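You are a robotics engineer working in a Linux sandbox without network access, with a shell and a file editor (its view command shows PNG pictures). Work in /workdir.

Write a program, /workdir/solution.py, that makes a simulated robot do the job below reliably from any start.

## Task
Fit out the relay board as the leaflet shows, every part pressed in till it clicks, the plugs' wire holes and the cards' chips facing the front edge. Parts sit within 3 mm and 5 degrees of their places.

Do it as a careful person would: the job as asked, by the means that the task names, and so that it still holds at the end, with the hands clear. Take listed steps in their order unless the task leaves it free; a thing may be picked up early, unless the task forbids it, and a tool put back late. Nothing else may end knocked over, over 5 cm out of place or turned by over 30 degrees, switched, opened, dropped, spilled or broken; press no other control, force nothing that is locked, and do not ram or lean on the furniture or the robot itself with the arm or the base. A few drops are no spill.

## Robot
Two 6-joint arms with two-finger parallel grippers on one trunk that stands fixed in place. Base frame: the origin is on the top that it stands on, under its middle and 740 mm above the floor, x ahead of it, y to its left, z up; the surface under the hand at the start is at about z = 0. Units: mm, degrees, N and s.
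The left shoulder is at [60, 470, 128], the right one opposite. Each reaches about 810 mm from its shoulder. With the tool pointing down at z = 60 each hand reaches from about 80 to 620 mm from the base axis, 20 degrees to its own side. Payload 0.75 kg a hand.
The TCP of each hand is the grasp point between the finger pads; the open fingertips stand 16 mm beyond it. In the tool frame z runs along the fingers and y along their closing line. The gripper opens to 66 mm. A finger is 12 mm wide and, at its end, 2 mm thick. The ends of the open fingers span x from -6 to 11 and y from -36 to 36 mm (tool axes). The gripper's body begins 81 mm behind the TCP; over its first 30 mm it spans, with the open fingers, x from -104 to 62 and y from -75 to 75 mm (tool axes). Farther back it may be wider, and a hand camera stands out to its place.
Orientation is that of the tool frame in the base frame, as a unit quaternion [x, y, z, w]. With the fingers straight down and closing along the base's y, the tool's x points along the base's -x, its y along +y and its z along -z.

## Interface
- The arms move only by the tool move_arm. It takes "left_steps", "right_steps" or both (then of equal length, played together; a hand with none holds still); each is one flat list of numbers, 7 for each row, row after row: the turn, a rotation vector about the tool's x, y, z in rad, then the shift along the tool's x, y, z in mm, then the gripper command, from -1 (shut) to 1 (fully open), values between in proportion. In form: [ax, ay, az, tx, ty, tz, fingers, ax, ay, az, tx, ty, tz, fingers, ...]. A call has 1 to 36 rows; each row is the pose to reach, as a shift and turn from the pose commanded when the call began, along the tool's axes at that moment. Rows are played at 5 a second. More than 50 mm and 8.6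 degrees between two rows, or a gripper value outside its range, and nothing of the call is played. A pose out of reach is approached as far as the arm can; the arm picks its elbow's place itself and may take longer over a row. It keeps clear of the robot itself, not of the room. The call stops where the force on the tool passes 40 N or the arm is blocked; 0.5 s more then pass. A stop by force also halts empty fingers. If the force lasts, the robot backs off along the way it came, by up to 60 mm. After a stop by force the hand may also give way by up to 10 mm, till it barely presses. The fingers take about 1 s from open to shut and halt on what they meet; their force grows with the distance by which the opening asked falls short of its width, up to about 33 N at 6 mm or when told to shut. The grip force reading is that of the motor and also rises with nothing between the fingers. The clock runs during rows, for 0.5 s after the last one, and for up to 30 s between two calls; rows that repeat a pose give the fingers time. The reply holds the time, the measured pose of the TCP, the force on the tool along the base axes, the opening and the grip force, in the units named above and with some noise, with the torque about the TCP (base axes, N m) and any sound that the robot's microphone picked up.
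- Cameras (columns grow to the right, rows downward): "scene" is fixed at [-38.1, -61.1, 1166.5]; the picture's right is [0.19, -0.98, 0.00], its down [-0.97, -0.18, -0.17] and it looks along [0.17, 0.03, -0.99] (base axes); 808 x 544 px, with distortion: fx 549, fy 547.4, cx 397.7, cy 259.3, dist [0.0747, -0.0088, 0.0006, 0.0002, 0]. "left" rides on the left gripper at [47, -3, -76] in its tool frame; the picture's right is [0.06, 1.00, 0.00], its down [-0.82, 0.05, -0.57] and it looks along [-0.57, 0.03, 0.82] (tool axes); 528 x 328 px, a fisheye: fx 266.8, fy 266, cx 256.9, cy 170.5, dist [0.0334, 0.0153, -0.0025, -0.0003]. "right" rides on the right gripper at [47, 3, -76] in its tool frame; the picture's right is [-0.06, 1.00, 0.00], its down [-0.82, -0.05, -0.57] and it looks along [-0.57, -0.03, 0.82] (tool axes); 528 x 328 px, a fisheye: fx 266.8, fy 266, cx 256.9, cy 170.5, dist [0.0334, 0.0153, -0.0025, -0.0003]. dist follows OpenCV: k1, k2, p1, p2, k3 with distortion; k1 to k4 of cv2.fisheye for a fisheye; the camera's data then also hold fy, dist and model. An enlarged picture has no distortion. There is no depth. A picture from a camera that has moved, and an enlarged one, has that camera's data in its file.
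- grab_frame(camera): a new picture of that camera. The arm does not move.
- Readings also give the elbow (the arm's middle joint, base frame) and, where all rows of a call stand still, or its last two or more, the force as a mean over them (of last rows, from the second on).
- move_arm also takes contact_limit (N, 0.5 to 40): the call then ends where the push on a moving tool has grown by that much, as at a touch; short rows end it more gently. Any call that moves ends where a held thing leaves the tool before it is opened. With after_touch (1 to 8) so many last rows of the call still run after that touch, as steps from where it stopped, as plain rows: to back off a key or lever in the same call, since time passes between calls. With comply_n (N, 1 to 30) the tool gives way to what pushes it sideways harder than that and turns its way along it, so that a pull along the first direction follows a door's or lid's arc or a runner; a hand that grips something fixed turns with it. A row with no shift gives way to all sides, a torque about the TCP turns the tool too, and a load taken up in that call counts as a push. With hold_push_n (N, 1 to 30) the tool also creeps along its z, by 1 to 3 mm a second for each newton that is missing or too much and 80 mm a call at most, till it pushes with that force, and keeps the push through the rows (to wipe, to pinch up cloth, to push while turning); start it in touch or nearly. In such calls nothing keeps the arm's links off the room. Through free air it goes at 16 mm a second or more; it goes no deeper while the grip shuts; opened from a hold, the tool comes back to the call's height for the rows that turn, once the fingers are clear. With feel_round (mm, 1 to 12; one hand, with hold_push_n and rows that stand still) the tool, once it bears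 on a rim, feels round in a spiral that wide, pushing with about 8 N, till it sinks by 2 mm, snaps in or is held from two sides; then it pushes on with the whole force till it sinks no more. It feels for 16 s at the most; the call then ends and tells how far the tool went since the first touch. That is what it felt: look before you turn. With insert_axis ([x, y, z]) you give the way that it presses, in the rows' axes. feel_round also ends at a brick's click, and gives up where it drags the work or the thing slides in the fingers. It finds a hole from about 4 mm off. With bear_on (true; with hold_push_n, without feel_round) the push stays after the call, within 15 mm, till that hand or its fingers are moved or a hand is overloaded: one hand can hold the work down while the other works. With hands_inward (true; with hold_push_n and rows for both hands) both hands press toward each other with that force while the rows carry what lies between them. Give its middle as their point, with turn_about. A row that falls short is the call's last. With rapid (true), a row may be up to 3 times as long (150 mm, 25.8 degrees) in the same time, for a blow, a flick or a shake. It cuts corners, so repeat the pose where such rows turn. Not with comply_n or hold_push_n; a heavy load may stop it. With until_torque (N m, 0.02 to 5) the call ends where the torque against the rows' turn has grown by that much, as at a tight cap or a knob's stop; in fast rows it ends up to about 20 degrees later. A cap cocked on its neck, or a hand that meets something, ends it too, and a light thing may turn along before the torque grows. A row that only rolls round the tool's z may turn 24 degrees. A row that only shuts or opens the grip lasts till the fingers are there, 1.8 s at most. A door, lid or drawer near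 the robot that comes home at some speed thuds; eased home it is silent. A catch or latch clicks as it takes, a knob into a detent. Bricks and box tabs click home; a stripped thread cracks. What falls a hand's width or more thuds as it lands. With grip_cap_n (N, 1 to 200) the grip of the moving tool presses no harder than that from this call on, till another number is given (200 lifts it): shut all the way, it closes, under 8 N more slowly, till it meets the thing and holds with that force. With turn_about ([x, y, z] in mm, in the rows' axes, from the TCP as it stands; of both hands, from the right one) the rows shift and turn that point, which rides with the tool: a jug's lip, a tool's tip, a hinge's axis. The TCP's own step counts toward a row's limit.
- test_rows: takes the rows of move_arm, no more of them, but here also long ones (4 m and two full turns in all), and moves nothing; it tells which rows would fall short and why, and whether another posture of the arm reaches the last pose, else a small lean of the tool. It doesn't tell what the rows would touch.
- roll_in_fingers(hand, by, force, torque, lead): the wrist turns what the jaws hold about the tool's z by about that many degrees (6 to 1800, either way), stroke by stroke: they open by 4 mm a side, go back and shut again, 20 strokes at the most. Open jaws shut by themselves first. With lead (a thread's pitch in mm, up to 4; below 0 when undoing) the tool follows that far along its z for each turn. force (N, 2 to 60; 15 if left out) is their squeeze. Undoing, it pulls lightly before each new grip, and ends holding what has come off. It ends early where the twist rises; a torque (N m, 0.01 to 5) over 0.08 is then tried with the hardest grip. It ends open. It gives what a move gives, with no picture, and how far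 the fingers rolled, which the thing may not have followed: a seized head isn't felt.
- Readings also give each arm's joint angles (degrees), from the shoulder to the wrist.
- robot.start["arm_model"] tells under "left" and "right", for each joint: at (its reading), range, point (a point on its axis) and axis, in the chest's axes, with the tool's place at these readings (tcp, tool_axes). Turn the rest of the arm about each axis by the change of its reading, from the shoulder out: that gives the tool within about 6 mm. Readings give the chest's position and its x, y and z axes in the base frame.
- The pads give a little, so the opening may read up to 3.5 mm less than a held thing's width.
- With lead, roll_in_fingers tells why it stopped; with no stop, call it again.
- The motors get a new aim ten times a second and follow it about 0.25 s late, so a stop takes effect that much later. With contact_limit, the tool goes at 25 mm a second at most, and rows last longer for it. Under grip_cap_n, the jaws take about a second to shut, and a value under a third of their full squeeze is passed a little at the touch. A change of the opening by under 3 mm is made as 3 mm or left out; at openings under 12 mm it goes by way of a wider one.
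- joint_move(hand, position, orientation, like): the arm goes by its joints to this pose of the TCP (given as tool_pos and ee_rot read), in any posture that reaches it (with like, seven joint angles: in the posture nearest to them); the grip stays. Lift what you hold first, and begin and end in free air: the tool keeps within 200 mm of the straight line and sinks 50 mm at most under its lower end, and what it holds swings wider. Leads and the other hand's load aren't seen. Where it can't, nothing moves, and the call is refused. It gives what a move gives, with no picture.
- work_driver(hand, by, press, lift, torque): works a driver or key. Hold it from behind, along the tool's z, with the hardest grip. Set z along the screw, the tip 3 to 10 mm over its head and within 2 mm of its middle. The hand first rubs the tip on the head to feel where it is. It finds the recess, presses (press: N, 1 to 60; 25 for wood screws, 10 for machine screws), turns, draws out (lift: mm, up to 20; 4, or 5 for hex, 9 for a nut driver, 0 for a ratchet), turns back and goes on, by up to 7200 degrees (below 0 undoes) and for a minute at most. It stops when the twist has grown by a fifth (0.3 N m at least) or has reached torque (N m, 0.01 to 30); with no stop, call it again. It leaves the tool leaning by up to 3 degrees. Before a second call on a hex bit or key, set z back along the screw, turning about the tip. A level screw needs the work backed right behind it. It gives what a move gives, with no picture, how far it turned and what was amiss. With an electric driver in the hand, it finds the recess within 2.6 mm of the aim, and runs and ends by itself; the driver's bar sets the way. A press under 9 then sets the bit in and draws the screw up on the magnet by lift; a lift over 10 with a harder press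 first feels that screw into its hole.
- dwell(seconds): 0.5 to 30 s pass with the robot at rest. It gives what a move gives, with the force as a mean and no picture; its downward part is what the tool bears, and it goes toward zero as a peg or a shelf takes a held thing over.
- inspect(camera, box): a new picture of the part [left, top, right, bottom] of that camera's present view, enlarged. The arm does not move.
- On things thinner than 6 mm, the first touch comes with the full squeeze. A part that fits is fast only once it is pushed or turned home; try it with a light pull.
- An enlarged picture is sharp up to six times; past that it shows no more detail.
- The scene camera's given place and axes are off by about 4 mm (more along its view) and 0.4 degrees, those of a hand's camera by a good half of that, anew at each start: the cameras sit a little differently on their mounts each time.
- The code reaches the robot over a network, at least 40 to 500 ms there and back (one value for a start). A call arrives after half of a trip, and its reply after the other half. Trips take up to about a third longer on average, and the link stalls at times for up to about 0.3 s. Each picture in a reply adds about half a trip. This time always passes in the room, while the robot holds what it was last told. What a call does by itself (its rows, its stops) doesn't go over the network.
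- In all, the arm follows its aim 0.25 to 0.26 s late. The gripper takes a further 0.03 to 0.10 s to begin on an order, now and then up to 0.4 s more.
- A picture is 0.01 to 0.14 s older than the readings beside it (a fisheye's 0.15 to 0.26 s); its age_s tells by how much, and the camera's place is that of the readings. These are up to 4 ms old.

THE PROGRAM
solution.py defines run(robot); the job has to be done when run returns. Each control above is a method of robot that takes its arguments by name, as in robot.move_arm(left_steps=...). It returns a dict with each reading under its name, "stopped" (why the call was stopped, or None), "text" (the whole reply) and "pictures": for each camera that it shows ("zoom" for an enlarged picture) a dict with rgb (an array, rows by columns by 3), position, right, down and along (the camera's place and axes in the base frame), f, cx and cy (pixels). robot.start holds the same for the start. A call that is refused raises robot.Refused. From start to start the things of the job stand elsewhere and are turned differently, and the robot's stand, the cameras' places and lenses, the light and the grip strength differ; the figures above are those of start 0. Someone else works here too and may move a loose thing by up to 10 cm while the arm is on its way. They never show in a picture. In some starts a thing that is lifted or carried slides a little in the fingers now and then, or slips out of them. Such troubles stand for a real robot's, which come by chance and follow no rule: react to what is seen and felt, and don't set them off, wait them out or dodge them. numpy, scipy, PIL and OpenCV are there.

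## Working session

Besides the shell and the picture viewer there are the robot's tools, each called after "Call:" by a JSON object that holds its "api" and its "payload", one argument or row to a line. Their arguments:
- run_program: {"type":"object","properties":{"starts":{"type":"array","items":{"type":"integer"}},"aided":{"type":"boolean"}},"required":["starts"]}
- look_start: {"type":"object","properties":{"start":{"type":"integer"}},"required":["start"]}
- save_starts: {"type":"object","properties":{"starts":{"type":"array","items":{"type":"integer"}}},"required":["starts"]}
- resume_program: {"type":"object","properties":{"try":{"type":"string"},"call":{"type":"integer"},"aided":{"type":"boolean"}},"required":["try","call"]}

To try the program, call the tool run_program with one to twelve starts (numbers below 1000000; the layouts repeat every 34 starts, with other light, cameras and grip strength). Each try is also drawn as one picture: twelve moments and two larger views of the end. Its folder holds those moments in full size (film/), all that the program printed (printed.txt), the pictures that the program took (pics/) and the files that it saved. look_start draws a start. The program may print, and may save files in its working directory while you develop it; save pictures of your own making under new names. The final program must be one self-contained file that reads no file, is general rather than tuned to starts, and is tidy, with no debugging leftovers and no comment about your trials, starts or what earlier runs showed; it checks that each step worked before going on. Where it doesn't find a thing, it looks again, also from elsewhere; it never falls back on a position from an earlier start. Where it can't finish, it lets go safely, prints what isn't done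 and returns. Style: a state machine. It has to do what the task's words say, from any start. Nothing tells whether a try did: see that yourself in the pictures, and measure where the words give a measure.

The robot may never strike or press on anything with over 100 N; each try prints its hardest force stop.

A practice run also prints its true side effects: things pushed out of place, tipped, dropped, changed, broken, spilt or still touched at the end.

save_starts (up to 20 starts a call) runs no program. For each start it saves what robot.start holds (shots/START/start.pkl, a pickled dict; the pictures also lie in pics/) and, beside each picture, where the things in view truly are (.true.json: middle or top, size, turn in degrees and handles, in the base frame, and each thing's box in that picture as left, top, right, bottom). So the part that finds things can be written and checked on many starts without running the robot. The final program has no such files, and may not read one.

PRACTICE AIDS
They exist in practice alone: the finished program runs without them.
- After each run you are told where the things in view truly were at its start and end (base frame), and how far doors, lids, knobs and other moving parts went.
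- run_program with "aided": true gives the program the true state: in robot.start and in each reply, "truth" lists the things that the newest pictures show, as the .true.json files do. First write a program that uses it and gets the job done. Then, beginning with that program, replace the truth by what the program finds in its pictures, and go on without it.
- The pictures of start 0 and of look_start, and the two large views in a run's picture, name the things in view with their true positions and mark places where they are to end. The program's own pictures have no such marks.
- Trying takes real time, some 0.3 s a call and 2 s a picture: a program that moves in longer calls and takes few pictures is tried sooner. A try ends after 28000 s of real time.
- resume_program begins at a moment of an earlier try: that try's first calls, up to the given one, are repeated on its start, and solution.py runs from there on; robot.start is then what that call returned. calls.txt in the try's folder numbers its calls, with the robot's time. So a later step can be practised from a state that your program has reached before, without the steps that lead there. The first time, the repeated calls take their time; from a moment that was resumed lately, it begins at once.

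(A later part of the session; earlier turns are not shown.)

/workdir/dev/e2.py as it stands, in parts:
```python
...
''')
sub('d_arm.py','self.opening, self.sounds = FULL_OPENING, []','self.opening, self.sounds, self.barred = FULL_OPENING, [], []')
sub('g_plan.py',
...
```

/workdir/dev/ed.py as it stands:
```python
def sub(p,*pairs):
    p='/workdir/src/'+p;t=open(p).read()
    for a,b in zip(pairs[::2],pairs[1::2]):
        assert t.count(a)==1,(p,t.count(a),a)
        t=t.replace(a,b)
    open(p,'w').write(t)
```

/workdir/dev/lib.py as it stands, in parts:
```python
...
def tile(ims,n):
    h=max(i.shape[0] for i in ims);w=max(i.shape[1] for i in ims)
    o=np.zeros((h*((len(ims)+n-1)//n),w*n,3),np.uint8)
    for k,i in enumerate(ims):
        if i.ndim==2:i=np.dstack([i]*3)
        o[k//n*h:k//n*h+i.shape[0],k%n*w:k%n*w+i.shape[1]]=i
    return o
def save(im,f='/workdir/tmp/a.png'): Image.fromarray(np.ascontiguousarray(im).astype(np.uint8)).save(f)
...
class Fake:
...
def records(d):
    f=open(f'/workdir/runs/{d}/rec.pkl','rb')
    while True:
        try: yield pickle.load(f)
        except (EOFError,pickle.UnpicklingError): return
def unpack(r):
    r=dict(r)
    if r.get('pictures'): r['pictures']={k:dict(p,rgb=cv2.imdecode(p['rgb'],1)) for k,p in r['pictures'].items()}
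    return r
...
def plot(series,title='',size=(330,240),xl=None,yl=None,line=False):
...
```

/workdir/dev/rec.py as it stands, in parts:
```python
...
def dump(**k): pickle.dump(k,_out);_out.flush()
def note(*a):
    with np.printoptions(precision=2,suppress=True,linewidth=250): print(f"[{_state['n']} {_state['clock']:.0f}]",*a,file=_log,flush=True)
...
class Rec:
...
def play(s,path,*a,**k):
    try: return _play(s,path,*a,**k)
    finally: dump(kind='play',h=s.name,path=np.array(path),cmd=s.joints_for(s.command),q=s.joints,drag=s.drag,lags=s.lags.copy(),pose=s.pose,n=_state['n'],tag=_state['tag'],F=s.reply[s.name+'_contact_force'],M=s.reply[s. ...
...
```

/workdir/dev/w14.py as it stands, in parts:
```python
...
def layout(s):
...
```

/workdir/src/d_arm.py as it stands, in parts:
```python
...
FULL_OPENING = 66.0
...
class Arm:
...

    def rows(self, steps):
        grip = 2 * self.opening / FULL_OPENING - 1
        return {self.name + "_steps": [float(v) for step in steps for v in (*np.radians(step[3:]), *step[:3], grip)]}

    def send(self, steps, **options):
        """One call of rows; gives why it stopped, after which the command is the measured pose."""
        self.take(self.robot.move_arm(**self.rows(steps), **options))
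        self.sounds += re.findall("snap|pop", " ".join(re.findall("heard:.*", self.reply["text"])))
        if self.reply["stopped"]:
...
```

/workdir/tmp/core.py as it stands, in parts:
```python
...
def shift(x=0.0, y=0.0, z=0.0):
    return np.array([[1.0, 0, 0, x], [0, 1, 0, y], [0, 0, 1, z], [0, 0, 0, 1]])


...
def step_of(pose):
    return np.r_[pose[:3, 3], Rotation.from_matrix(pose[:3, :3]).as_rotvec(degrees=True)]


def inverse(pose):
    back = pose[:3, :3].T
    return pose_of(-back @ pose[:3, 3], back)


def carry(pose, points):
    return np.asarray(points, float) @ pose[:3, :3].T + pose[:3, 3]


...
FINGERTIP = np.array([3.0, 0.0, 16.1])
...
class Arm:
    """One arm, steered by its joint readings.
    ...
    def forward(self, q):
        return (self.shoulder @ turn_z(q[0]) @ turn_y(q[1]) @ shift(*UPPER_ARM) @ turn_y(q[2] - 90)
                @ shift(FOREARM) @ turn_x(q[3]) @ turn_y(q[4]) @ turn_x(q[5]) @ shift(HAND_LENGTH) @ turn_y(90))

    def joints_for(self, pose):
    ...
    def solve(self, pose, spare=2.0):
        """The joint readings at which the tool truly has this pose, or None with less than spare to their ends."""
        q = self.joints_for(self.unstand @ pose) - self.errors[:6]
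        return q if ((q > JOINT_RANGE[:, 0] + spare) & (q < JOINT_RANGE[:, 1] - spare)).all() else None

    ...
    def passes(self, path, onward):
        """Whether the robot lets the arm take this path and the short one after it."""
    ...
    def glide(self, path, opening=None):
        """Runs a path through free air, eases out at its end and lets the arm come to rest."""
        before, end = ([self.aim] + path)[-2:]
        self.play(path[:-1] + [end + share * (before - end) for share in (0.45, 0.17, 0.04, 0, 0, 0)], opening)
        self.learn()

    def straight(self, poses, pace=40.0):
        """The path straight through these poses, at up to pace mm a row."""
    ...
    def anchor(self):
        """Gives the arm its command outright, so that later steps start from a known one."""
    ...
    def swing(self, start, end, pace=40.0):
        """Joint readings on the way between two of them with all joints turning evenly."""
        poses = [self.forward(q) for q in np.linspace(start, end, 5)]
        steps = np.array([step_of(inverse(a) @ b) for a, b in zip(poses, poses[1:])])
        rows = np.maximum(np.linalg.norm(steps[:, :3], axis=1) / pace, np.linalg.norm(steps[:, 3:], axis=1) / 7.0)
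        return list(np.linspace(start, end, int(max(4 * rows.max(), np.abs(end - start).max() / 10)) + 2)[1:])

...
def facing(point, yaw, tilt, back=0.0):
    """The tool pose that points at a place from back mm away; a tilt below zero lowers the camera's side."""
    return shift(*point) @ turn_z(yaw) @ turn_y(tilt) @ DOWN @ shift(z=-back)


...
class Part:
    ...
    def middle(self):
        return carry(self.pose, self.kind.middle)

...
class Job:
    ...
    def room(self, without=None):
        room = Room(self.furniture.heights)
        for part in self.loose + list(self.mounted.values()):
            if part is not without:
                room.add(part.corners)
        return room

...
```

```bash
cd /workdir; cat src/b_pictures.py; cd dev; ls; cat build.py rec.py exp.py ed.py w14.py; ls ../runs | tail -30
```

```text
# ---------------------------------------------------------------- pictures

def tint(rgb):
    """Colour features in which shading counts for little: three of hue, one of brightness."""
    logs = np.log(np.asarray(rgb, np.float32) + 12)
    level = logs.mean(-1, keepdims=True)
    return np.concatenate([logs - level, 0.35 * level], -1)


def given_pose(picture):
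    u, _, v = np.linalg.svd(np.array([picture["right"], picture["down"], picture["along"]], float).T)
    return pose_of(picture["position"], u @ v)


@dataclass
class Solid:
    """A convex body of one colour."""
    corners: np.ndarray
    colour: tuple


@dataclass
class Edges:
    """Points of a model, the pixels where they were found and the directions that count."""
    points: np.ndarray
    pixels: np.ndarray
    normals: np.ndarray
    sought: int

    def misses(self, view, pose):
        return ((view.project(carry(pose, self.points)) - self.pixels) * self.normals).sum(1)


class View:
    """A picture and the pose of its camera."""

    def __init__(self, picture, pose, blinds=()):
        self.rgb = np.ascontiguousarray(picture["rgb"], np.uint8)
        self.pose = pose
        self.focal = np.array([picture["f"], picture.get("fy", picture["f"])], float)
        self.centre = np.array([picture["cx"], picture["cy"]], float)
        self.bend = picture.get("dist")
        self.fisheye = picture.get("model") == "fisheye"
        self.blind = np.zeros(self.rgb.shape[:2], np.uint8)
        for corners in blinds:
            self.paint(self.blind, corners, 1)

    def project(self, points):
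        local = (points - self.pose[:3, 3]) @ self.pose[:3, :3]
        flat = local[..., :2] / np.maximum(local[..., 2:], 1.0)
        if self.bend is not None:
            radius = np.linalg.norm(flat, axis=-1, keepdims=True) + 1e-9
            r = np.arctan(radius) if self.fisheye else radius
            scale = 1 + self.bend[0] * r ** 2 + self.bend[1] * r ** 4
            if self.fisheye:
                scale += self.bend[2] * r ** 6 + self.bend[3] * r ** 8
            flat = flat * r / radius * np.maximum(scale, 0.9)
        return flat * self.focal + self.centre

    def scale(self, point):
        """How many pixels a millimetre takes at this point."""
        return self.focal[0] / carry(inverse(self.pose), point)[2]

    def on_level(self, pixels, z):
        """Where the rays of an undistorted picture meet the height z."""
        flat = (np.asarray(pixels, float) - self.centre) / self.focal
        rays = np.concatenate([flat, np.ones_like(flat[..., :1])], -1) @ self.pose[:3, :3].T
        return self.pose[:3, 3] + rays * (z - self.pose[2, 3]) / np.minimum(rays[..., 2:], -0.05)

    def paint(self, canvas, corners, value):
        outline = cv2.convexHull(np.clip(self.project(corners) * 8, -3e4, 3e4).astype(np.int32))
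        cv2.fillConvexPoly(canvas, outline, value, shift=3)

    def shows(self, points, border=4):
        """Which of the points lie in the picture and clear of the hand."""
        u, v = np.moveaxis(np.rint(self.project(points)).astype(int), -1, 0)
        height, width = self.blind.shape
        inside = (u >= border) & (u < width - border) & (v >= border) & (v < height - border)
        return inside & (self.blind[v.clip(0, height - 1), u.clip(0, width - 1)] == 0)

    def resample(self, points):
        pixels = self.project(points).astype(np.float32)
        return cv2.remap(self.rgb, pixels, None, cv2.INTER_LINEAR, borderMode=cv2.BORDER_REPLICATE)

    def owners(self, solids, pose):
        """For each pixel the index of the solid in front, or -1."""
        canvas = np.full(self.blind.shape, -1, np.int16)
        eye = carry(inverse(pose), self.pose[:3, 3])
        away = [np.linalg.norm(eye - eye.clip(s.corners.min(0), s.corners.max(0))) for s in solids]
        for index in np.argsort(away)[::-1]:
            self.paint(canvas, carry(pose, solids[index].corners), int(index))
        return canvas

    def outline(self, solids, pose, spacing):
        """Points along the visible outlines of solids, with outward normals and colours."""
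        points, normals, indices = [], [], []
        for index, solid in enumerate(solids):
            pixels = self.project(carry(pose, solid.corners))
            ring = cv2.convexHull(pixels.astype(np.float32), returnPoints=False).ravel()
            for a, b in zip(ring, np.roll(ring, -1)):
                along = pixels[b] - pixels[a]
                count = min(int(np.linalg.norm(along) / spacing), 60)
                if count:
                    share = (np.arange(count)[:, None] + 1) / (count + 1)
                    points += list(solid.corners[a] + share * (solid.corners[b] - solid.corners[a]))
                    normals += [np.array([along[1], -along[0]]) / np.linalg.norm(along)] * count
                    indices += [index] * count
        points, normals, indices = np.reshape(points, (-1, 3)), np.reshape(normals, (-1, 2)), np.array(indices, int)
        seen = self.shows(carry(pose, points), 6)
        points, normals, indices = points[seen], normals[seen], indices[seen]
        pixels, owners = self.project(carry(pose, points)), self.owners(solids, pose)
        inner, outer = (owners[tuple(np.rint(pixels + k * normals).astype(int).T[::-1])] for k in (-2, 3))
        colours = np.array([solid.colour for solid in solids] + [(-1, -1, -1)])
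        clear = (inner == indices) & (colours[outer] != colours[indices]).any(1)
        return points[clear], normals[clear], colours[indices[clear]]

    def across(self, pixels, normals, offsets):
        """The colours along short lines through pixels."""
        lines = pixels[:, None] + offsets[:, None] * normals[:, None]
        sideways = (normals[:, ::-1] * [1, -1])[:, None]
        return np.mean([cv2.remap(self.rgb, (lines + k * sideways).astype(np.float32), None, cv2.INTER_LINEAR,
                                  borderMode=cv2.BORDER_REPLICATE) for k in (-2, -1, 0, 1, 2)], 0)

    def seek(self, points, normals, pose, reach, colours=None):
        """Looks up to reach pixels across a model's lines for where its colour ends, or for any change."""
        if not len(points):
            return Edges(points, normals, normals, 0)
        pixels = self.project(carry(pose, points))
        offsets = np.arange(-reach - 3, reach + 4)
        profile = self.across(pixels, normals, offsets)
        if colours is None:
            level = np.log(profile.mean(2) + 12)
            rise = np.minimum(np.abs(level[:, 4:] - level[:, :-4])[:, 1:-1], 1.0) ** 0.5 / 5
        else:
            unlike = np.linalg.norm(tint(profile) - tint(colours)[:, None], axis=2)
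            rise = (unlike[:, 4:] - unlike[:, :-4])[:, 1:-1] / (1 + (unlike[:, 1:-5] / 0.45) ** 2)
        best = (rise * (1 - 0.3 * (offsets[3:-3] / reach) ** 2)).argmax(1)
        rows = np.arange(len(best))
        near = best[:, None] + np.arange(6)
        change = (np.diff(profile, axis=1)[rows[:, None], near] ** 2).sum(2) + 1e-6
        found = (change * (offsets[near] + 0.5)).sum(1) / change.sum(1)
        good = rise[rows, best] > 0.04
        return Edges(points[good], (pixels + found[:, None] * normals)[good], normals[good], len(points))

    def find_edges(self, solids, pose, reach, only=None):
        points, normals, colours = self.outline(solids, pose, 6)
        wanted = slice(None) if only is None else (colours[:, None] == np.array(only)).all(2).any(1)
        return self.seek(points[wanted], normals[wanted], pose, reach, colours[wanted])

    def along(self, creases, pose):
        """Points a millimetre apart on the creases in sight, their normals, and which crease each is on."""
        eye = carry(inverse(pose), self.pose[:3, 3])
        points, ahead, indices = [np.zeros((0, 3))], [np.zeros((0, 3))], []
        for index, (a, b, normal) in enumerate(creases):
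            if (eye - a) @ normal > 0.2 * np.linalg.norm(eye - a):
                count = max(int(np.linalg.norm(b - a)) - 1, 1)
                points.append(a + (np.arange(count)[:, None] + 1) / (count + 1) * (b - a))
                ahead.append(points[-1] + (b - a) / 100)
                indices += [index] * count
        points, ahead = np.vstack(points), np.vstack(ahead)
        course = self.project(carry(pose, ahead)) - self.project(carry(pose, points))
        normals = course[:, ::-1] * [1, -1] / np.linalg.norm(course, axis=1, keepdims=True)
        seen = self.shows(carry(pose, points), 6)
        return points[seen], normals[seen], np.array(indices, int)[seen]


def fit_edges(view, find, move, spread, reaches):
    """Moves a model till its edges lie on the picture's; gives the pose and the share of them that fit."""
    x = np.zeros(len(spread))
    for reach in reaches:
        edges = find(move(x), reach)
        x = robust_fit(lambda x: edges.misses(view, move(x)), spread, 0.2 * reach, x, 3)
    return move(x), (np.abs(edges.misses(view, move(x))) < 1.5).sum() / max(edges.sought, 1)


def level_grid(xs, ys, z, cell):
    """Points of a level plane, x along the rows and y along the columns."""
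    x, y = np.meshgrid(np.arange(*xs, cell), np.arange(*ys, cell), indexing="ij")
    return np.dstack([x, y, np.full(x.shape, z)]).astype(np.float32)
ba.py
base0.py
build.py
camlib.py
e1.py
e2.py
ed.py
exp.py
kin.py
lg.sh
lib.py
mont.py
probe.py
ps.py
rec.py
sm.py
sock.py
t1.py
t2.py
t3.py
t4.py
t5.py
t6.py
t7.py
t8.py
t9.py
u1.py
u10.py
u11.py
u12.py
u13.py
u2.py
u3.py
u4.py
u5.py
u6.py
u7.py
u8.py
u9.py
v1.py
v2.py
w1.py
w10.py
w11.py
w12.py
w13.py
w14.py
w15.py
w16.py
w17.py
w18.py
w19.py
w2.py
w3.py
w4.py
w5.py
w6.py
w7.py
w8.py
w9.py
x1.py
y1.py
y2.py
y3.py
y4.py
z1.py
z10.py
z11.py
z12.py
z2.py
z3.py
z4.py
z5.py
z6.py
z7.py
z8.py
z9.py
import glob,sys
def core(upto='z'):
    return '\n\n'.join(open(f).read() for f in sorted(glob.glob('/workdir/src/*.py')) if f.split('/')[-1][0]<=upto)
if __name__=='__main__':
    t=core()
    for f in sys.argv[1:]: t+='\n\n'+open(f).read()
    open('/workdir/solution.py','w').write(t)
# ---- development recorder
import pickle, time, os, traceback
_out=open('rec.pkl','wb');_log=open('log.txt','w');_state=dict(n=0,clock=0,tag='')
def dump(**k): pickle.dump(k,_out);_out.flush()
def note(*a):
    with np.printoptions(precision=2,suppress=True,linewidth=250): print(f"[{_state['n']} {_state['clock']:.0f}]",*a,file=_log,flush=True)
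def _pack(r):
    r=dict(r)
    if r.get('pictures'): r['pictures']={k:dict(p,rgb=cv2.imencode('.png',p['rgb'],[cv2.IMWRITE_PNG_COMPRESSION,1])[1]) for k,p in r['pictures'].items()}
    return r
class Rec:
    def __init__(s,robot): s._r=robot;s.start=robot.start;s.Refused=robot.Refused;dump(kind='start',r=_pack(robot.start))
    def __getattr__(s,name):
        def call(**k):
            _state['n']+=1
            try: r=getattr(s._r,name)(**k)
            except s.Refused as e: note('REFUSED',name,e);dump(kind='refused',name=name,k=k,text=str(e));raise
            _state['clock']=r.get('clock',_state['clock']);_state['truth']=r.get('truth',_state.get('truth'))
            dump(kind='call',name=name,k=k,r=_pack(r),n=_state['n'])
            odd=[l for l in r.get('text','').split('\n') if l and not l.startswith(('clock','left_','right_','chest','left joints','right joints'))]
            odd=[l for l in odd if not l.startswith('stops so far')]
            if name in('move_arm','joint_move') and odd: note('TEXT',' | '.join(odd)[:500])
            return r
        return call
_look=Arm.look
def look(s,*a,**k):
    v=_look(s,*a,**k);v.n=_state['n']
    dump(kind='view',h=s.name,pose=v.pose,tool=v.tool,q=v.joints,width=s.width,errors=s.errors,n=v.n,tag=_state['tag']);return v
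Arm.look=look
_play=Arm.play
def play(s,path,*a,**k):
    try: return _play(s,path,*a,**k)
    finally: dump(kind='play',h=s.name,path=np.array(path),cmd=s.joints_for(s.command),q=s.joints,drag=s.drag,lags=s.lags.copy(),pose=s.pose,n=_state['n'],tag=_state['tag'],F=s.reply[s.name+'_contact_force'],M=s.reply[s.name+'_moment'])
Arm.play=play
_start=int(os.getcwd().split('start')[-1]) if 'start' in os.getcwd() else 0
SUBSETS={}
def only(todo,tries): return [s for s in todo if s.name in SUBSETS[_start].split() and tries[s.name]<5] if _start in SUBSETS else todo
SUBSETS={0:'Q1 Q2 DC-DC',3:'Q1 Q2 DC-DC',1:'K1 K2 K3 K4',4:'CONTROL NETWORK F1 F4',17:'CONTROL NETWORK K2 K3',5:'X1 X2 X3 X4',10:'X1 X2 X3 X4',23:'X1 X2 X3 X4'}
def sub(p,*pairs):
    p='/workdir/src/'+p;t=open(p).read()
    for a,b in zip(pairs[::2],pairs[1::2]):
        assert t.count(a)==1,(p,t.count(a),a)
        t=t.replace(a,b)
    open(p,'w').write(t)
from w3 import *
dump=lambda **k:None
only=lambda todo,tries:todo
Arm.passes=lambda *a:True
def _glide(s,path,opening=None): s.aim=s.joints=path[-1]
Arm.glide=_glide
def layout(s):
    st=start_of(s);job=Job(Fake(st));p=st['pictures']['scene'];v=View(p,given_pose(p))
    f=f'../tmp/lay{s}.pkl'
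    if not os.path.exists(f):pickle.dump((find_board(v)[0],find_leaflet(v)[0]),open(f,'wb'))
    job.board,job.leaflet=pickle.load(open(f,'rb'));job.furnish([box((545,700),(400,650),(0,130))])
    T=json.load(open(f'../shots/{s}/pics/000_scene.true.json'));T=T if isinstance(T,list) else T['things']
    for t in T:
        k=KINDS[kname(t['name'])];r=k.rests[0] if t['tilt']<5 else min(k.rests[1:],key=lambda r:abs(carry(r,k.corners)[:,2].max()-t['foot_top_z'][1])+abs(r[2,2])*9)
        job.loose.append(Part(k,shift(*t['centre'][:2])@turn_z(t['yaw']-90)@r))
    return job
if __name__=='__main__':
  for s in map(int,sys.argv[1:]):
    job=layout(s);t0=time.process_time();o=[''];job.examine=lambda p:o.append('NONE ')
    for a in job.arms: job.park(a)
    while True:
        st=job.choose()
        if st==job.finish:break
        if st!=job.approach:continue
        m,p=job.move,job.part;a=m.arm
        o.append(('' if p.kind.name==job.socket.takes else '('+p.kind.name+')')+(a.name[0].upper() if m.inserts else a.name[0])+'*'*int(m.cost>15))
        if os.environ.get('V')==job.socket.name:print(p.middle.round(),p.pose[:3,2],'->',m.target[:3,3].round(),m.target[:3,2],m.arm.name,m.hold[:3,2],round(m.cost,1))
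        p.pose=m.target;p.roomy=True;job.parked.discard(a);a.aim=a.solve(m.target@m.hold@shift(z=-STAND_OFF))
        if m.inserts:job.loose.remove(p);job.mounted[job.socket.name]=p;o.append(str(round(math.degrees(math.acos(min(1,-m.hold[2,2])))) or '')+' ')
    print(s,f'{time.process_time()-t0:.0f}s',''.join(o),[len(a.barred) for a in job.arms])
008_start12
008_start13
008_start18
008_start2
008_start22
008_start26
008_start29
008_start3
008_start31
008_start4
008_start8
009_start0
009_start5
010_start0
010_start1
010_start10
010_start17
010_start23
010_start3
010_start4
010_start5
011_start0
012_start1
012_start16
012_start17
012_start19
012_start21
012_start24
012_start3
012_start6
```

```bash
cd /workdir/dev; cat lg.sh sm.py ps.py z4.py z11.py; ./lg.sh 012_start17 | grep -n "MOUNTED" | head -20
```

```text
#!/bin/bash
sed 's/np.float64//g; s/np\.True_/T/g; s/np\.False_/F/g; s/  */ /g; s/\[ /[/g' /workdir/runs/$1/log.txt
import sys,re
d=sys.argv[1];lo=float(sys.argv[2]) if len(sys.argv)>2 else 0;hi=float(sys.argv[3]) if len(sys.argv)>3 else 1e9;pat=sys.argv[4] if len(sys.argv)>4 else 'PLAN|STOPPED|missing|MOUNTED|REFUSED|pop|thud|found'
last=None;k=0
for l in open(f'/workdir/runs/{d}/log.txt'):
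    m=re.match(r'\[(\d+) (\d+)\] (.*)',l)
    if not m or not lo<=int(m[2])<=hi or not re.search(pat,m[3]):continue
    t=m[3]
    for a,b in (('np.float64',''),('np.True_','T'),('np.False_','F'),('; the commanded pose is now the measured one',''),('it sank and bears again, or is held from two sides','SANK'),(' tool went since the first touch',''),('next_move ',''),('stopped in row','st'),(' (the readings are from after the stop)',''),('hand would fall short','short')):t=t.replace(a,b)
    t=re.sub(r'(\d+, ){3,}','..',t);t=re.sub(r'(\d\d\d?)\.\d+',r'\1',t);t=re.sub(r' +',' ',t).replace('[ ','[').replace(' ]',']')
    key=re.sub(r'[-\d. ]+','',t)
    if key==last:k+=1;continue
    if k:print('   x',k)
    last,k=key,0;print(m[1],m[2],t[:210])
if k:print('   x',k)
import sys,re,glob,collections
S=collections.defaultdict(list)
for d in sorted(glob.glob(f'/workdir/runs/{sys.argv[1]}_*')):
    cur=None;seq='';grip=''
    for l in open(d+'/log.txt'):
        l=l.replace('[ ','[')
        m=re.search(r'PLAN (\S+)',l)
        if m:cur=m[1]
        if '] width ' in l:grip=max(grip,l.split()[-1][:2])
        m=re.search(r'press (rim|feel|bear)[^\[]*\[([^\]]*)\]',l)
        if m:
            v=[float(x) for x in m[2].split()]
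            seq+={'rim':' /','feel':'f','bear':'b'}[m[1]]+(f'{v[2]:.0f}' if m[1]!='rim' else '')
        if 'TEXT' in l and 'snap' in l:seq+='!'
        if 'TEXT' in l and 'pop' in l:seq+='POP'
        if 'STOPPED' in l and seq:seq+='S'
        if 'MOUNTED' in l:
            if not re.fullmatch(r' /!?(f-?\d+|b-?\d+)?| /!',seq):S[d[-2:].strip('t')+'g'+grip].append(cur+seq[:70])
            else:S['ok'].append(cur)
            seq=''
    if seq:S[d[-2:].strip('t')+'g'+grip].append('END '+cur+seq[:70])
print(len(S['ok']),collections.Counter(s[0] for s in S.pop('ok')))
for k,v in S.items():print(k,' | '.join(v))
from lib import *
import re
d=sys.argv[1]
L=open(f'../runs/{d}/log.txt').read()
M={int(a):b for a,b in re.findall(r'\[(\d+) \d+\] MOUNTED (\S+)',L)}
ims=[];cur=None
for e in records(d):
    if e['kind']=='call':
        n=e['n']
        if n in M: cur=(M[n],n);trace=[]
        if cur and cur[0][0] in 'FX':
            r=e['r'];h='left' if any('left' in k or v=='left' for k,v in e['k'].items()) else 'right'
            if h+'_tool_pos' in r and e['name']=='move_arm': trace.append((r[h+'_tool_pos'][2],r[h+'_contact_force'][2],r[h+'_width']))
            if e['name']=='inspect':
                key={'F1':'pink','F2':'green f','F3':'red','F4':'yellow','X1':'three','X2':'five','X3':'two','X4':'four'}[cur[0]]
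                t=[t for t in r['truth'] if key in t['name']]
                print(cur,t and (t[0]['centre'],t[0]['tilt']),trace)
                ims.append(put(small(unpack(r)['pictures']['zoom']['rgb'],330),cur[0]));cur=None
save(tile(ims,4))
import sys,re,glob,collections,math
import numpy as np
rows=[]
for d in sorted(glob.glob('/workdir/runs/012_*')+glob.glob('/workdir/runs/010_*')):
    cur=None
    for l in open(d+'/log.txt'):
        l=l.replace('[ ','[')
        m=re.search(r'PLAN (\S+) .*(left|right) True \S+ \[[^\]]*\] \[([^\]]*)\] tilt \[\d+, (\d+)\]',l)
        if m:
            x,y,_=map(float,m[3].split());cur=dict(s=m[1],R=math.hypot(x-60,y-(470 if m[2]=='left' else -470)),tilt=int(m[4]),n=0,rim=0,rot=0,d=d[-2:]);rows.append(cur)
        m=re.search(r'press (rim|feel|bear|\d)[^\[]*\[([^\]]*)\]',l)
        if m and cur:
            v=[float(x) for x in m[2].split()];cur['rim']+=m[1]=='rim';cur['n']+=m[1]!='rim';cur['rot']=max(cur['rot'],math.hypot(v[3],v[4]))
        if 'MOUNTED' in l and cur:cur['ok']=cur['rim']==1
G=collections.defaultdict(list)
for r in rows:
    if r['rim']:G[(r['tilt'],min(int(r['R']//50*50),650))].append(r)
for k in sorted(G):
    g=G[k];print(k,len(g),'rot %.1f'%np.mean([r['rot'] for r in g]),'multi',[r['s'] for r in g if r['n']>1 and r.get('ok')],'FAIL',[r['s'] for r in g if not r.get('ok')])
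164:[354 520] MOUNTED Q1
210:[437 650] MOUNTED Q1
315:[619 930] MOUNTED DC-DC
332:[646 976] MOUNTED K2
360:[691 1058] MOUNTED K3
377:[716 1104] MOUNTED K1
401:[749 1156] MOUNTED K4
747:[1168 1566] MOUNTED CONTROL
764:[1191 1603] MOUNTED NETWORK
827:[1273 1701] MOUNTED F1
894:[1369 1839] MOUNTED F2
922:[1415 1919] MOUNTED F3
982:[1500 2040] MOUNTED F4
1006:[1533 2084] MOUNTED X1
1065:[1621 2237] MOUNTED X2
1082:[1647 2287] MOUNTED X3
1099:[1673 2344] MOUNTED X4
```

```bash
cd /workdir/dev; python ps.py 012 2>&1 | head -150
```

```text
107 Counter({'F': 29, 'X': 27, 'K': 23, 'Q': 9, 'C': 8, 'N': 7, 'D': 4})
1g33 Q1POP /!f-1 | Q2 /f22 /f22 /!f-2 | K2 /f2!b1 | K1 /f2!b0 | NETWORKPOP /!f1
16g29 DC-DC /f-1b1b2 /f2b3b2 /b5b2S /!b-2
17g28 Q1POP! / | END X4POP
19g33 Q1 /f0!b-1 | Q2 /f22!f-3 | DC-DCPOP /!f-0 | K2POP /!f1 | K1 /f2!b1
21g26 K3 /f6!f4 | K4 /f2!b1 | K4POP /!f1 | F4POP /!f-1
24g28 Q2POP /!f-17 | DC-DCPOPS /!f1 | K2 /f2b5b4 /f2b2b5 /f2b2b3S /!f1 | X1 /f3!f-1
3g31 Q1POP /!f-3 | Q1POP /!f-3 | DC-DCPOP /!f1 | F4 /f-9b-14b-13 /f-3b-4b-11 /f-5b0b-4S /!f-0 | X4 /f4!f-0
6g31 Q1POP! / | K2 /f2!b0 | K3 /f2!b0 | X1 /f5!f-0 | X2 /f1b1b0 /!f-2
```

```bash
cd /workdir/dev; ./lg.sh 012_start17 | sed -n '140,232p' | cut -c1-330
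```

```text
[325 476] set [-0.25 -0.71 1.01 -0.02 0.14 -0.3 ] 6.6
[328 482] STATE choose
[329 482] test 26 hand would fall short: row 26 (row 26: the arm would meet the robot's body; short by 2.0 mm and 280.0 degrees; another posture of the arm reaches the last pose)
[330 482] test 28 w 27, 28, 29, 30, 31, 32 (row 27: joint 6 at its end (1 is at the shoulder); short by 3.0 mm and 98.0 degrees; another posture of the arm reaches the last pose)
[331 482] test 29 w 28, 29, 30, 31, 32, 33 (row 28: joint 6 at its end (1 is at the shoulder); short by 3.0 mm and 99.0 degrees; another posture of the arm reaches the last pose)
[332 482] test 29 28, 29, 30, 31, 32, 33 (row 28: joint 6 at its end (1 is at the shoulder); short by 2.0 mm and 101.0 degrees; another posture of the arm reaches the last pose)
[333 482] test 30 29, 30, 31, 32, 33, 34 (row 29: joint 6 at its end (1 is at the shoulder); short by 2.0 mm and 102.0 degrees; another posture of the arm reaches the last pose)
[334 482] test 32 31, 32, 33, 34, 35, 36 (row 29: joint 6 at its end (1 is at the shoulder); short by 2.0 mm and 105.0 degrees; another posture of the arm reaches the last pose)
[334 482] barred left [-89.65 6.71 121.6 -1.16 50.94 -63.53] [60. 140. 17.] [383.6 212.72 25.5 ]
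[336 482] PLAN Q1 next_move heat sink left True 0.0 [60. 140. 17.] [383.6 212.72 25.5 ] tilt [0, 0] 30.0
[336 482] STATE approach
[340 489] pre [(T, 860, (0.59), (0.89)), (T, 860, (0.59), (0.89)), (F, 743, (0.59), (0.89))] [0.3 -1.49 0. ]
[340 489] STATE grasp
[342 496] at grasp [0.14 0.12 -0.53] 4.9
[343 498] width 29.2 30.0 28.0
[346 501] hold heat sink 0.93 [-0.78 0.08 -1.09] [0.08 -0.25 0.07]
[346 501] STATE insert
[350 506] hold heat sink 0.75 [0.04 -0.03 -0.06] [0.16 0.01 0.08]
[352 511] hover [0.76 -0.55 38.91 0.06 -0.34 -0.27]
[352 511] STATE press
[353 513] press rim [1.02 0.53 20.47 -0.07 0.14 0.24] [0.7, 0.5, 4.7] 29.2
[354 520] TEXT the left tool went since the first touch: [2.9, 1.2, -36.6] | heard: snap | stopped in row 10 (left hand): it sank and bears again, or is held from two sides; the commanded pose is now the measured one
[354 520] press feel [4.66 1.29 -16.37 -1.31 -1.61 0.56] [0.1, 0.0, 1.7] 29.2
[354 520] STATE release
[354 520] MOUNTED Q1
[355 521] TEXT heard: pop
[361 528] STATE choose
[363 528] PLAN Q1 next_move heat sink left True 0.0 [383.6 212.72 42.5 ] [383.6 212.72 25.5 ] tilt [0, 0] 30.0
[363 528] STATE approach
[366 538] pre [(T, 600, (0.25), (0.78)), (F, 456, (0.12), (0.8)), (T, 451, (0.12), (0.8))] [0.34 1.44 0. ]
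[370 542] read [383.6 212.72 42.5 ] 0.41 [('heat sink', 964, (0.29), (0.95)), ('heat sink', 964, (0.29), (0.95))]
[373 548] read [396.17 207.08 17. ] 0.00 [('heat sink', -62, (0.29), (0.48)), ('heat sink', -62, (0.29), (0.48))]
[377 557] read [396.17 207.08 17. ] 0.00 []
[378 557] test 27 ould fall short: row 27 (row 27: joint 6 at its end (1 is at the shoulder); short by 1.0 mm and 107.0 degrees; another posture of the arm reaches the last pose)
[379 557] test 27 ould fall short: row 27 (row 27: joint 6 at its end (1 is at the shoulder); short by 0.0 mm and 107.0 degrees; another posture of the arm reaches the last pose)
[380 557] test 28 ould fall short: row 28 (row 28: joint 6 at its end (1 is at the shoulder); short by 0.0 mm and 107.0 degrees; another posture of the arm reaches the last pose)
[381 557] test 28 ould fall short: row 28 (row 28: joint 6 at its end (1 is at the shoulder); short by 0.0 mm and 107.0 degrees; another posture of the arm reaches the last pose)
[382 557] test 30 fall short: row 29, 30 (row 29: joint 6 at its end (1 is at the shoulder); short by 7.0 mm and 106.0 degrees; another posture of the arm reaches the last pose)
[383 557] test 31 fall short: row 30, 31 (row 30: joint 6 at its end (1 is at the shoulder); short by 7.0 mm and 106.0 degrees; another posture of the arm reaches the last pose)
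[387 566] read [396.17 207.08 17. ] 0.13 [('heat sink', 771, (0.16), (0.83)), ('heat sink', 771, (0.16), (0.83))]
[391 572] read [396.17 207.08 17. ] 0.33 [('heat sink', 1011, (0.38), (0.91)), ('heat sink', 1010, (0.22), (0.9))]
[395 578] read [396.17 207.08 17. ] 0.00 [('heat sink', -277, (0.1), (0.42)), ('heat sink', -277, (0.1), (0.42))]
[398 584] read [396.17 207.08 17. ] 0.00 []
[398 584] found heat sink [396.17 207.08 17. ] [0. 0. 1.] 93.90831463190344
[398 584] STATE choose
[400 584] PLAN Q1 next_move heat sink left False 3.4 [308.56 573.26 12. ] [300. 480. 0.] tilt [39, 51] 30.0
[400 584] STATE approach
[404 590] pre [(T, 1452, (0.65), (0.98)), (F, 1395, (0.65), (0.98)), (T, 1380, (0.52), (0.97))] [-1.4 -1.07 0. ]
[404 590] STATE grasp
[406 598] at grasp [0.87 -0.25 0.49] -0.6
[407 600] width 29.2 30.0 27.7
[410 602] hold heat sink 0.94 [-0.13 0.06 -1.33] [0.37 -0.44 -0.34]
[410 602] STATE set_down
[414 609] hold heat sink 0.93 [0.05 0. 0.05] [-0.15 0.1 -0.02]
[416 615] set [-0.44 -0.45 0.44 -0.12 0.14 -0.09] 3.9
[419 621] STATE choose
[421 621] PLAN Q1 next_move heat sink left True 0.0 [300. 480. 17.] [383.6 212.72 25.5 ] tilt [0, 0] 30.0
[421 621] STATE approach
[425 626] pre [(T, 797, (0.67), (0.85)), (T, 790, (0.68), (0.85)), (T, 787, (0.67), (0.85))] [0.75 -0.57 0. ]
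[425 626] STATE grasp
[427 633] at grasp [0.13 0.08 0.5 ] 3.7
[428 635] width 29.2 30.0 27.9
[431 638] hold heat sink 0.94 [-0.43 0.09 -0.27] [0.2 -0.33 -0.22]
[431 638] STATE insert
[434 644] hold heat sink 0.72 [0.19 -0.01 1.25] [-0.03 1.88 0.05]
[436 648] hover [0.94 -0.6 38.34 0.08 -0.02 -0.18]
[436 648] STATE press
[437 650] TEXT heard: snap
[437 650] press rim [0.91 -0.69 31.81 -0.18 -0.71 0.24] [-3.7, 3.6, 25.3] 29.2
[437 650] STATE release
[437 650] MOUNTED Q1
[438 651] TEXT stopped in row 2 (left hand): the force on the tool passed its limit at 40 N (the readings are from after the stop); the commanded pose is now the measured one
[438 651] STOPPED stopped in row 2 (left hand): the force on the tool passed its limit at 40 N (the readings are from after the stop); the commanded pose is now the measured one
[438 651] STATE recover
[441 655] hold heat sink 0.86 [0.2 0.04 -3.06] [-0.62 1.72 0.25]
[442 655] STATE set_down
[445 660] hold heat sink 0.91 [-0. -0.01 0.06] [-0.01 0.01 -0.03]
[447 666] set [0.55 -0.5 0.41 -0.12 0.05 0.3 ] 6.1
[450 672] STATE choose
[454 676] read [396.17 207.08 17. ] 0.34 [('heat sink', 1199, (0.2), (0.95)), ('heat sink', 1199, (0.2), (0.95))]
[458 683] read [395.7 206.18 17. ] 0.13 [('heat sink', 73, (0.18), (0.55)), ('heat sink', 62, (0.18), (0.55))]
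[459 683] test 28 ould fall short: row 28 (row 28: joint 6 at its end (1 is at the shoulder); short by 1.0 mm and 114.0 degrees; another posture of the arm reaches the last pose)
[460 683] test 30 ould fall short: row 30 (row 30: joint 6 at its end (1 is at the shoulder); short by 0.0 mm and 114.0 degrees; another posture of the arm reaches the last pose)
[461 683] test 29 fall short: row 28, 29 (row 28: joint 6 at its end (1 is at the shoulder); short by 1.0 mm and 114.0 degrees; another posture of the arm reaches the last pose)
[462 683] test 31 fall short: row 30, 31 (row 30: joint 6 at its end (1 is at the shoulder); short by 0.0 mm and 114.0 degrees; another posture of the arm reaches the last pose)
[463 683] test 29 uld fall short: row 29 (row 29: joint 6 at its end (1 is at the shoulder); short by 12.0 mm and 114.0 degrees; another posture of the arm reaches the last pose)
[464 683] test 31 uld fall short: row 31 (row 31: joint 6 at its end (1 is at the shoulder); short by 12.0 mm and 114.0 degrees; another posture of the arm reaches the last pose)
[467 694] read [395.7 206.18 17. ] 0.00 []
[471 699] read [395.7 206.18 17. ] 0.15 [('heat sink', 795, (0.17), (0.84)), ('heat sink', 795, (0.17), (0.84))]
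[475 704] read [395.7 206.18 17. ] 0.43 [('heat sink', 1318, (0.33), (0.98)), ('heat sink', 1318, (0.33), (0.98))]
[478 710] read [404.05 198.79 17. ] 0.00 [('heat sink', -662, (0.09), (0.24)), ('heat sink', -662, (0.09), (0.24))]
[482 716] read [404.05 198.79 17. ] 0.00 []
[482 716] found heat sink [404.05 198.79 17. ] [0. 0. 1.] 74.98859380407954
```

```bash
cd /workdir/dev; cat lib.py | head -60; cat w3.py | head -40; ./lg.sh 012_start17 | grep -n "test" | cut -c1-300 | sed -n '1,12p'
```

```text
import sys,pickle,json,time,os,glob
sys.path.insert(0,'/workdir/dev')
import build
note=lambda *a:None
dump=lambda **k:None
only=lambda todo,tries:todo
_t=build.core();open('/workdir/tmp/core.py','w').write(_t)
exec(compile(_t,'/workdir/tmp/core.py','exec'))
from PIL import Image
np.set_printoptions(suppress=True,linewidth=220,precision=2)
def tile(ims,n):
    h=max(i.shape[0] for i in ims);w=max(i.shape[1] for i in ims)
    o=np.zeros((h*((len(ims)+n-1)//n),w*n,3),np.uint8)
    for k,i in enumerate(ims):
        if i.ndim==2:i=np.dstack([i]*3)
        o[k//n*h:k//n*h+i.shape[0],k%n*w:k%n*w+i.shape[1]]=i
    return o
def save(im,f='/workdir/tmp/a.png'): Image.fromarray(np.ascontiguousarray(im).astype(np.uint8)).save(f)
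def small(im,w): return cv2.resize(im,(w,int(w*im.shape[0]/im.shape[1])),interpolation=cv2.INTER_AREA)
def gam(im,g=.7): return (255*(im/255.)**g).astype(np.uint8)
def put(im,t,y=12,c=(255,255,0)): cv2.putText(im,str(t),(2,y),0,.4,c,1);return im
def wire(im,view,solids,pose,c=(255,0,255)):
    for s in solids:
        u=view.project(carry(pose,s.corners));cv2.polylines(im,[cv2.convexHull((u*8).astype(np.int32))],True,c,1,cv2.LINE_AA,3)
    return im
class Fake:
    def __init__(s,start): s.start=start
def start_of(s): return pickle.load(open(f'/workdir/shots/{s}/start.pkl','rb'))
def records(d):
    f=open(f'/workdir/runs/{d}/rec.pkl','rb')
    while True:
        try: yield pickle.load(f)
        except (EOFError,pickle.UnpicklingError): return
def unpack(r):
    r=dict(r)
    if r.get('pictures'): r['pictures']={k:dict(p,rgb=cv2.imdecode(p['rgb'],1)) for k,p in r['pictures'].items()}
    return r
def views(d,want=lambda e:True):
    for e in records(d):
        if e['kind']=='call':last=e
        if e['kind']=='view' and want(e):
            r=unpack(last['r']);p=list(r['pictures'].values())[0]
            v=View(p,e['pose'],[carry(e['tool'],f) for f in fingers(e['width'],2.)])
            v.tool,v.joints,v.tag,v.n,v.h,v.truth,v.width=e['tool'],e['q'],e['tag'],e['n'],e['h'],r.get('truth'),e['width'];yield v
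def plot(series,title='',size=(330,240),xl=None,yl=None,line=False):
    W,H=size;im=np.full((H,W,3),255,np.uint8);X=np.concatenate([s[0] for s in series]);Y=np.concatenate([s[1] for s in series])
    xl=xl or (X.min()-1e-6,X.max()+1e-6);yl=yl or (Y.min()-1e-6,Y.max()+1e-6)
    f=lambda x,y:(int(30+(x-xl[0])/(xl[1]-xl[0])*(W-35)),int(H-15-(y-yl[0])/(yl[1]-yl[0])*(H-30)))
    for lim,ax in((xl,0),(yl,1)):
        st=10**math.floor(math.log10((lim[1]-lim[0])/2));st*=1 if (lim[1]-lim[0])/st<8 else 2 if (lim[1]-lim[0])/st<14 else 5
        for t in np.arange(math.ceil(lim[0]/st),lim[1]/st)*st:
            a,b=(f(t,yl[0]),f(t,yl[1])) if ax==0 else (f(xl[0],t),f(xl[1],t));cv2.line(im,a,b,(120,)*3 if abs(t)<1e-9 else (220,)*3)
            cv2.putText(im,f'{t:.4g}',(a[0]-8,H-3) if ax==0 else (0,a[1]+3),0,.33,(0,0,0))
    for (x,y),c in zip(series,[(200,0,0),(0,0,220),(0,150,0),(200,120,0),(150,0,150),(0,150,150)]*5):
        P=[f(a,b) for a,b in zip(x,y)]
        if line:cv2.polylines(im,[np.array(P,np.int32)],False,c)
        for p in P:cv2.circle(im,p,1 if line else 2,c,-1)
    cv2.putText(im,title,(35,11),0,.42,(0,0,0));return im
from lib import *
def kname(n):
    for k in KINDS:
        if all(w in n for w in k.split()):return k
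def data(ss=(0,2,3,4,8,12,13,18,22,26,29,31),f=lambda n:True):
  for s in ss:
    for v in views(f'008_start{s}',lambda e:e['tag'] not in('cal','survey','around','press') and f(e['tag'])):
        P=v.on_level([264,264],12);T=[t for t in (v.truth or []) if t['name']==v.tag]
        if not T:continue
        t=min(T,key=lambda t:np.linalg.norm(P-t['centre']))
        if np.linalg.norm(P-t['centre'])<40: yield s,v,t
if __name__=='__main__':
  out=[];bad=[];t0=time.process_time();n=0
  for s,v,t in data():
    R=Reader(v,np.array(t['centre']));L=R.read(list(KINDS.values()));n+=1
    if not L: bad.append(put(small(v.rgb,150),f'{s} {v.n} none'));continue
    b=L[0];o=[p for p in L if not p.like(b)];m=b.score-(o[0].score if o else 0)
    tilt=math.degrees(math.acos(np.clip(b.pose[2,2],-1,1)));ok=b.kind.name==kname(t['name']) and abs(tilt-t['tilt'])<10 and abs(b.corners[:,2].max()-t['foot_top_z'][1])<1.6
    dy=(heading(b.pose[:3,1])-t['yaw']+180)%360-180
    out.append((s,v.n,v.tag,ok,b.kind.name,b.pose,b.score,m,b.fit,t,b.cover,dy))
    if not ok: bad.append(put(put(small(wire(v.rgb.copy(),v,b.kind.solids,b.pose),150),f'{s} {v.n} {b.kind.name[:9]}'),f'{b.score:.0f} {m:.0f} {b.fit:.2f} {b.cover:.2f}',26))
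  print(n,len(bad),(time.process_time()-t0)/n);pickle.dump(out,open('../tmp/id.pkl','wb'))
  save(tile(bad[:50],10))
  import collections
  G=collections.defaultdict(list)
  for o in out:
    if o[3]:G[o[4].split()[-1],o[9]['tilt']>5].append(o[6:9]+o[10:11])
  for g,L in sorted(G.items()):print(g,len(L),np.percentile(L,[0,10,25,50],axis=0).T.round(2).tolist()[1:])
33:[128 200] test 29 ould fall short: row 29 (row 29: joint 6 at its end (1 is at the shoulder); short by 1.0 mm and 120.0 degrees; another posture of the arm reaches the last pose)
34:[129 200] test 30 ould fall short: row 30 (row 30: joint 6 at its end (1 is at the shoulder); short by 1.0 mm and 120.0 degrees; another posture of the arm reaches the last pose)
35:[130 200] test 30 fall short: row 29, 30 (row 29: joint 6 at its end (1 is at the shoulder); short by 1.0 mm and 120.0 degrees; another posture of the arm reaches the last pose)
36:[131 200] test 32 fall short: row 31, 32 (row 31: joint 6 at its end (1 is at the shoulder); short by 1.0 mm and 120.0 degrees; another posture of the arm reaches the last pose)
37:[132 200] test 32 l short: row 30, 31, 32 (row 30: joint 6 at its end (1 is at the shoulder); short by 1.0 mm and 120.0 degrees; another posture of the arm reaches the last pose)
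38:[133 200] test 34 l short: row 32, 33, 34 (row 32: joint 6 at its end (1 is at the shoulder); short by 1.0 mm and 120.0 degrees; another posture of the arm reaches the last pose)
39:[134 200] test 28 ould fall short: row 28 (row 28: joint 6 at its end (1 is at the shoulder); short by 1.0 mm and 118.0 degrees; another posture of the arm reaches the last pose)
40:[135 200] test 29 ould fall short: row 29 (row 29: joint 6 at its end (1 is at the shoulder); short by 1.0 mm and 118.0 degrees; another posture of the arm reaches the last pose)
41:[136 200] test 29 ould fall short: row 29 (row 29: joint 6 at its end (1 is at the shoulder); short by 1.0 mm and 118.0 degrees; another posture of the arm reaches the last pose)
42:[137 200] test 31 ould fall short: row 31 (row 31: joint 6 at its end (1 is at the shoulder); short by 0.0 mm and 118.0 degrees; another posture of the arm reaches the last pose)
43:[138 200] test 31 fall short: row 30, 31 (row 30: joint 6 at its end (1 is at the shoulder); short by 1.0 mm and 118.0 degrees; another posture of the arm reaches the last pose)
44:[139 200] test 33 fall short: row 32, 33 (row 32: joint 6 at its end (1 is at the shoulder); short by 0.0 mm and 118.0 degrees; another posture of the arm reaches the last pose)
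```

```bash
cd /workdir/dev; cat > k1.py <<'E'
from lib import *
def jac(arm,q):
    T=arm.forward(q);J=np.zeros((6,6))
    for j in range(6):
        d=np.zeros(6);d[j]=.01;U=arm.forward(q+d)
        J[:3,j]=(U[:3,3]-T[:3,3])/1000/math.radians(.01);J[3:,j]=Rotation.from_matrix(U[:3,:3]@T[:3,:3].T).as_rotvec()/math.radians(.01)
    return J
if __name__=='__main__':
  ims=[]
  for d in sys.argv[1:]:
    R=list(e for e in records(d) if e['kind'] in('start','play'))
    st=unpack(R[0]['r']);A={h:Arm(Fake(st),h) for h in('left','right')}
    for h in A:
        D=[];T=[]
        for e in R[1:]:
            if e['h']!=h:continue
            D.append(e['cmd']-e['q']);T.append(jac(A[h],e['q']).T@np.r_[e['F'],e['M']])
        D=np.array(D);T=np.array(T);k=[]
        for j in range(6):
            ok=abs(D[:,j])<3
            X=np.c_[D[ok,j],np.ones(ok.sum())];c=np.linalg.lstsq(X,T[ok,j],rcond=None)[0]
            for _ in range(5):
                r=X@c-T[ok,j];w=1/np.sqrt(1+(r/np.median(abs(r))/2)**2);c=np.linalg.lstsq(X*w[:,None],T[ok,j]*w,rcond=None)[0]
            k.append(c)
            if d==sys.argv[1]:ims.append(plot([(D[ok,j],T[ok,j])],f'{h} {j}',(260,200)))
        print(d,h,len(D),np.array(k).T.round(3).tolist())
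  save(tile(ims,6))
E
python k1.py 012_start17 012_start19 012_start24 012_start16
```

```text
012_start17 left 481 [[-0.33, -1.276, -3.625, 0.061, -0.062, -0.014], [-0.005, -0.746, -1.261, 0.012, 0.097, 0.001]]
012_start17 right 170 [[-0.355, -0.077, -3.517, -0.135, 0.569, -0.03], [-0.007, 0.005, -1.299, 0.025, 0.199, -0.002]]
012_start19 left 477 [[-0.419, -1.387, -3.248, 0.22, -0.095, -0.008], [0.034, -0.976, -1.164, 0.005, 0.005, 0.001]]
012_start19 right 137 [[-0.278, -0.243, -3.891, 0.056, 0.105, 0.012], [-0.016, -0.078, -1.233, -0.022, 0.303, -0.003]]
012_start24 left 288 [[-0.348, -1.143, -3.413, 0.15, -0.177, 0.015], [0.015, -0.708, -1.23, 0.019, 0.068, -0.0]]
012_start24 right 288 [[-0.478, -0.353, -3.625, -0.031, 0.781, -0.021], [0.01, -0.03, -1.178, 0.002, 0.3, -0.001]]
012_start16 left 322 [[-0.14, -1.165, -2.682, 0.1, -0.405, -0.008], [-0.005, -0.674, -0.88, 0.016, 0.032, -0.002]]
012_start16 right 227 [[-0.199, -1.058, -2.68, 0.052, 0.059, -0.02], [-0.062, -0.655, -1.08, -0.011, 0.049, 0.003]]
```

View /workdir/tmp/a.png

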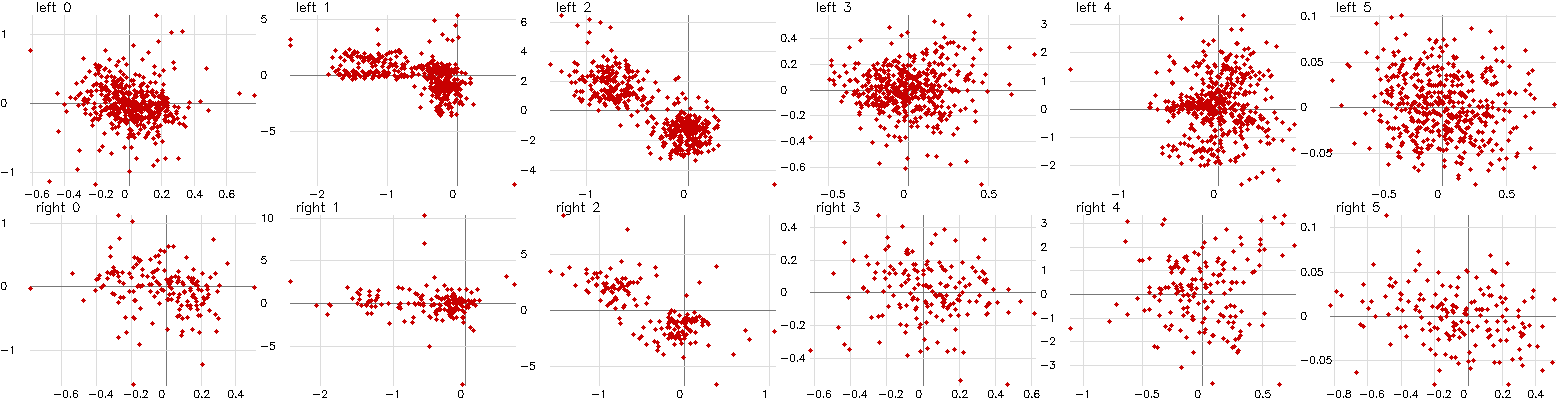

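```bash
cd /workdir/dev; python - <<'E'
from ed import sub
sub('d_arm.py','''    def rows(self, steps):
        grip = 2 * self.opening / FULL_OPENING - 1
''','''    def rows(self, steps):
        """Steps as the robot takes them; a turn that grows past half a circle goes on growing."""
        steps = np.array(steps, float)
        for before, step in zip(steps, steps[1:]):
            if np.linalg.norm(step[3:] - before[3:]) > 180:
                step[3:] *= 1 - 360 / np.linalg.norm(step[3:])
        grip = 2 * self.opening / FULL_OPENING - 1
''')
E
cat > k2.py <<'E'
from w14 import *
E
sed -i 's/job.furnish(\[box((545,700),(400,650),(0,130))\])/job.furnish()/' w14.py
python - <<'E'
import sys;sys.argv=['x']
from w14 import *
job=layout(0);room=job.room();a=job.arms[1]
print(job.board[:3,3])
for p in job.loose:print(p.kind.name,p.middle.round())
E
```

```text
[255.  51.  24.]
blue relay [114. 207.  17.]
orange relay [151. 316.  11.]
orange relay [259. 277.  17.]
blue relay [338. 493.  17.]
pink fuse [231. 337.   7.]
green fuse [341. 260.   7.]
red fuse [ 66. 265.   7.]
yellow fuse [378. 450.   7.]
three-way plug [ 238. -156.    9.]
five-way plug [  70. -305.   12.]
two-way plug [ 193. -173.   12.]
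four-way plug [ 101. -214.    9.]
control card [ 247. -227.   23.]
network card [ 359. -199.   23.]
converter [  84. -134.   10.]
heat sink [435. 399.  12.]
```

```bash
cd /workdir/dev; cat > p1.py <<'E'
def run(robot):
    robot = Rec(robot)
    arm = Arm(robot, 'right'); arm.anchor()
    # test_rows with long turns
    start = arm.aim
    for d5 in (160, -160):
        a = start.copy(); b = start.copy(); b[5] = d5; b[0] = -50*np.sign(d5)
        ok = arm.passes(arm.swing(a, b), [])
        note('passes', d5, ok)
    arm.play([arm.aim]*3, 0)
    for i, (R, yaw, tilt) in enumerate([(300,0,0),(450,0,0),(560,0,0),(450,0,-24),(400,0,20),(450,90,-24),(620,0,-24)]):
        at = lambda z: facing((60+R, -470, z), yaw, tilt) @ shift(*-FINGERTIP)
        try:
            arm.glide(arm.swing(arm.aim, arm.solve(at(80))))
            arm.glide(arm.straight([at(14)], 10))
            z = 14
            def rec(tag):
                dump(kind='probe', i=i, tag=tag, cmd=arm.joints_for(arm.command), q=arm.joints, F=arm.reply['right_contact_force'], M=arm.reply['right_moment'], aim=arm.aim)
                note(i, tag, z, carry(arm.pose, FINGERTIP), step_of(inverse(at(0)) @ arm.pose)[3:], arm.reply['right_contact_force'], arm.joints_for(arm.command)-arm.joints)
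            while z > -45 and arm.push < 27:
                z -= 4
                arm.play([arm.solve(at(z))]*4); rec('down')
            for dx, dy in ((5,0),(-5,0),(0,8),(0,-8)):
                arm.play([arm.solve(shift(dx,dy) @ at(z+3))]*4); rec(f'side{dx},{dy}')
            while z < 10:
                z += 8
                arm.play([arm.solve(at(z))]*4); rec('up')
            arm.glide(arm.straight([at(80)]))
        except Stopped as e:
            note('STOP', e)
            arm.play(arm.straight([at(80)])); arm.anchor()
E
cat > mk.sh <<'E'
#!/bin/bash
cd /workdir/dev; python build.py rec.py "$@"
E
chmod +x mk.sh; ./mk.sh p1.py
```

```text
(no output)
```

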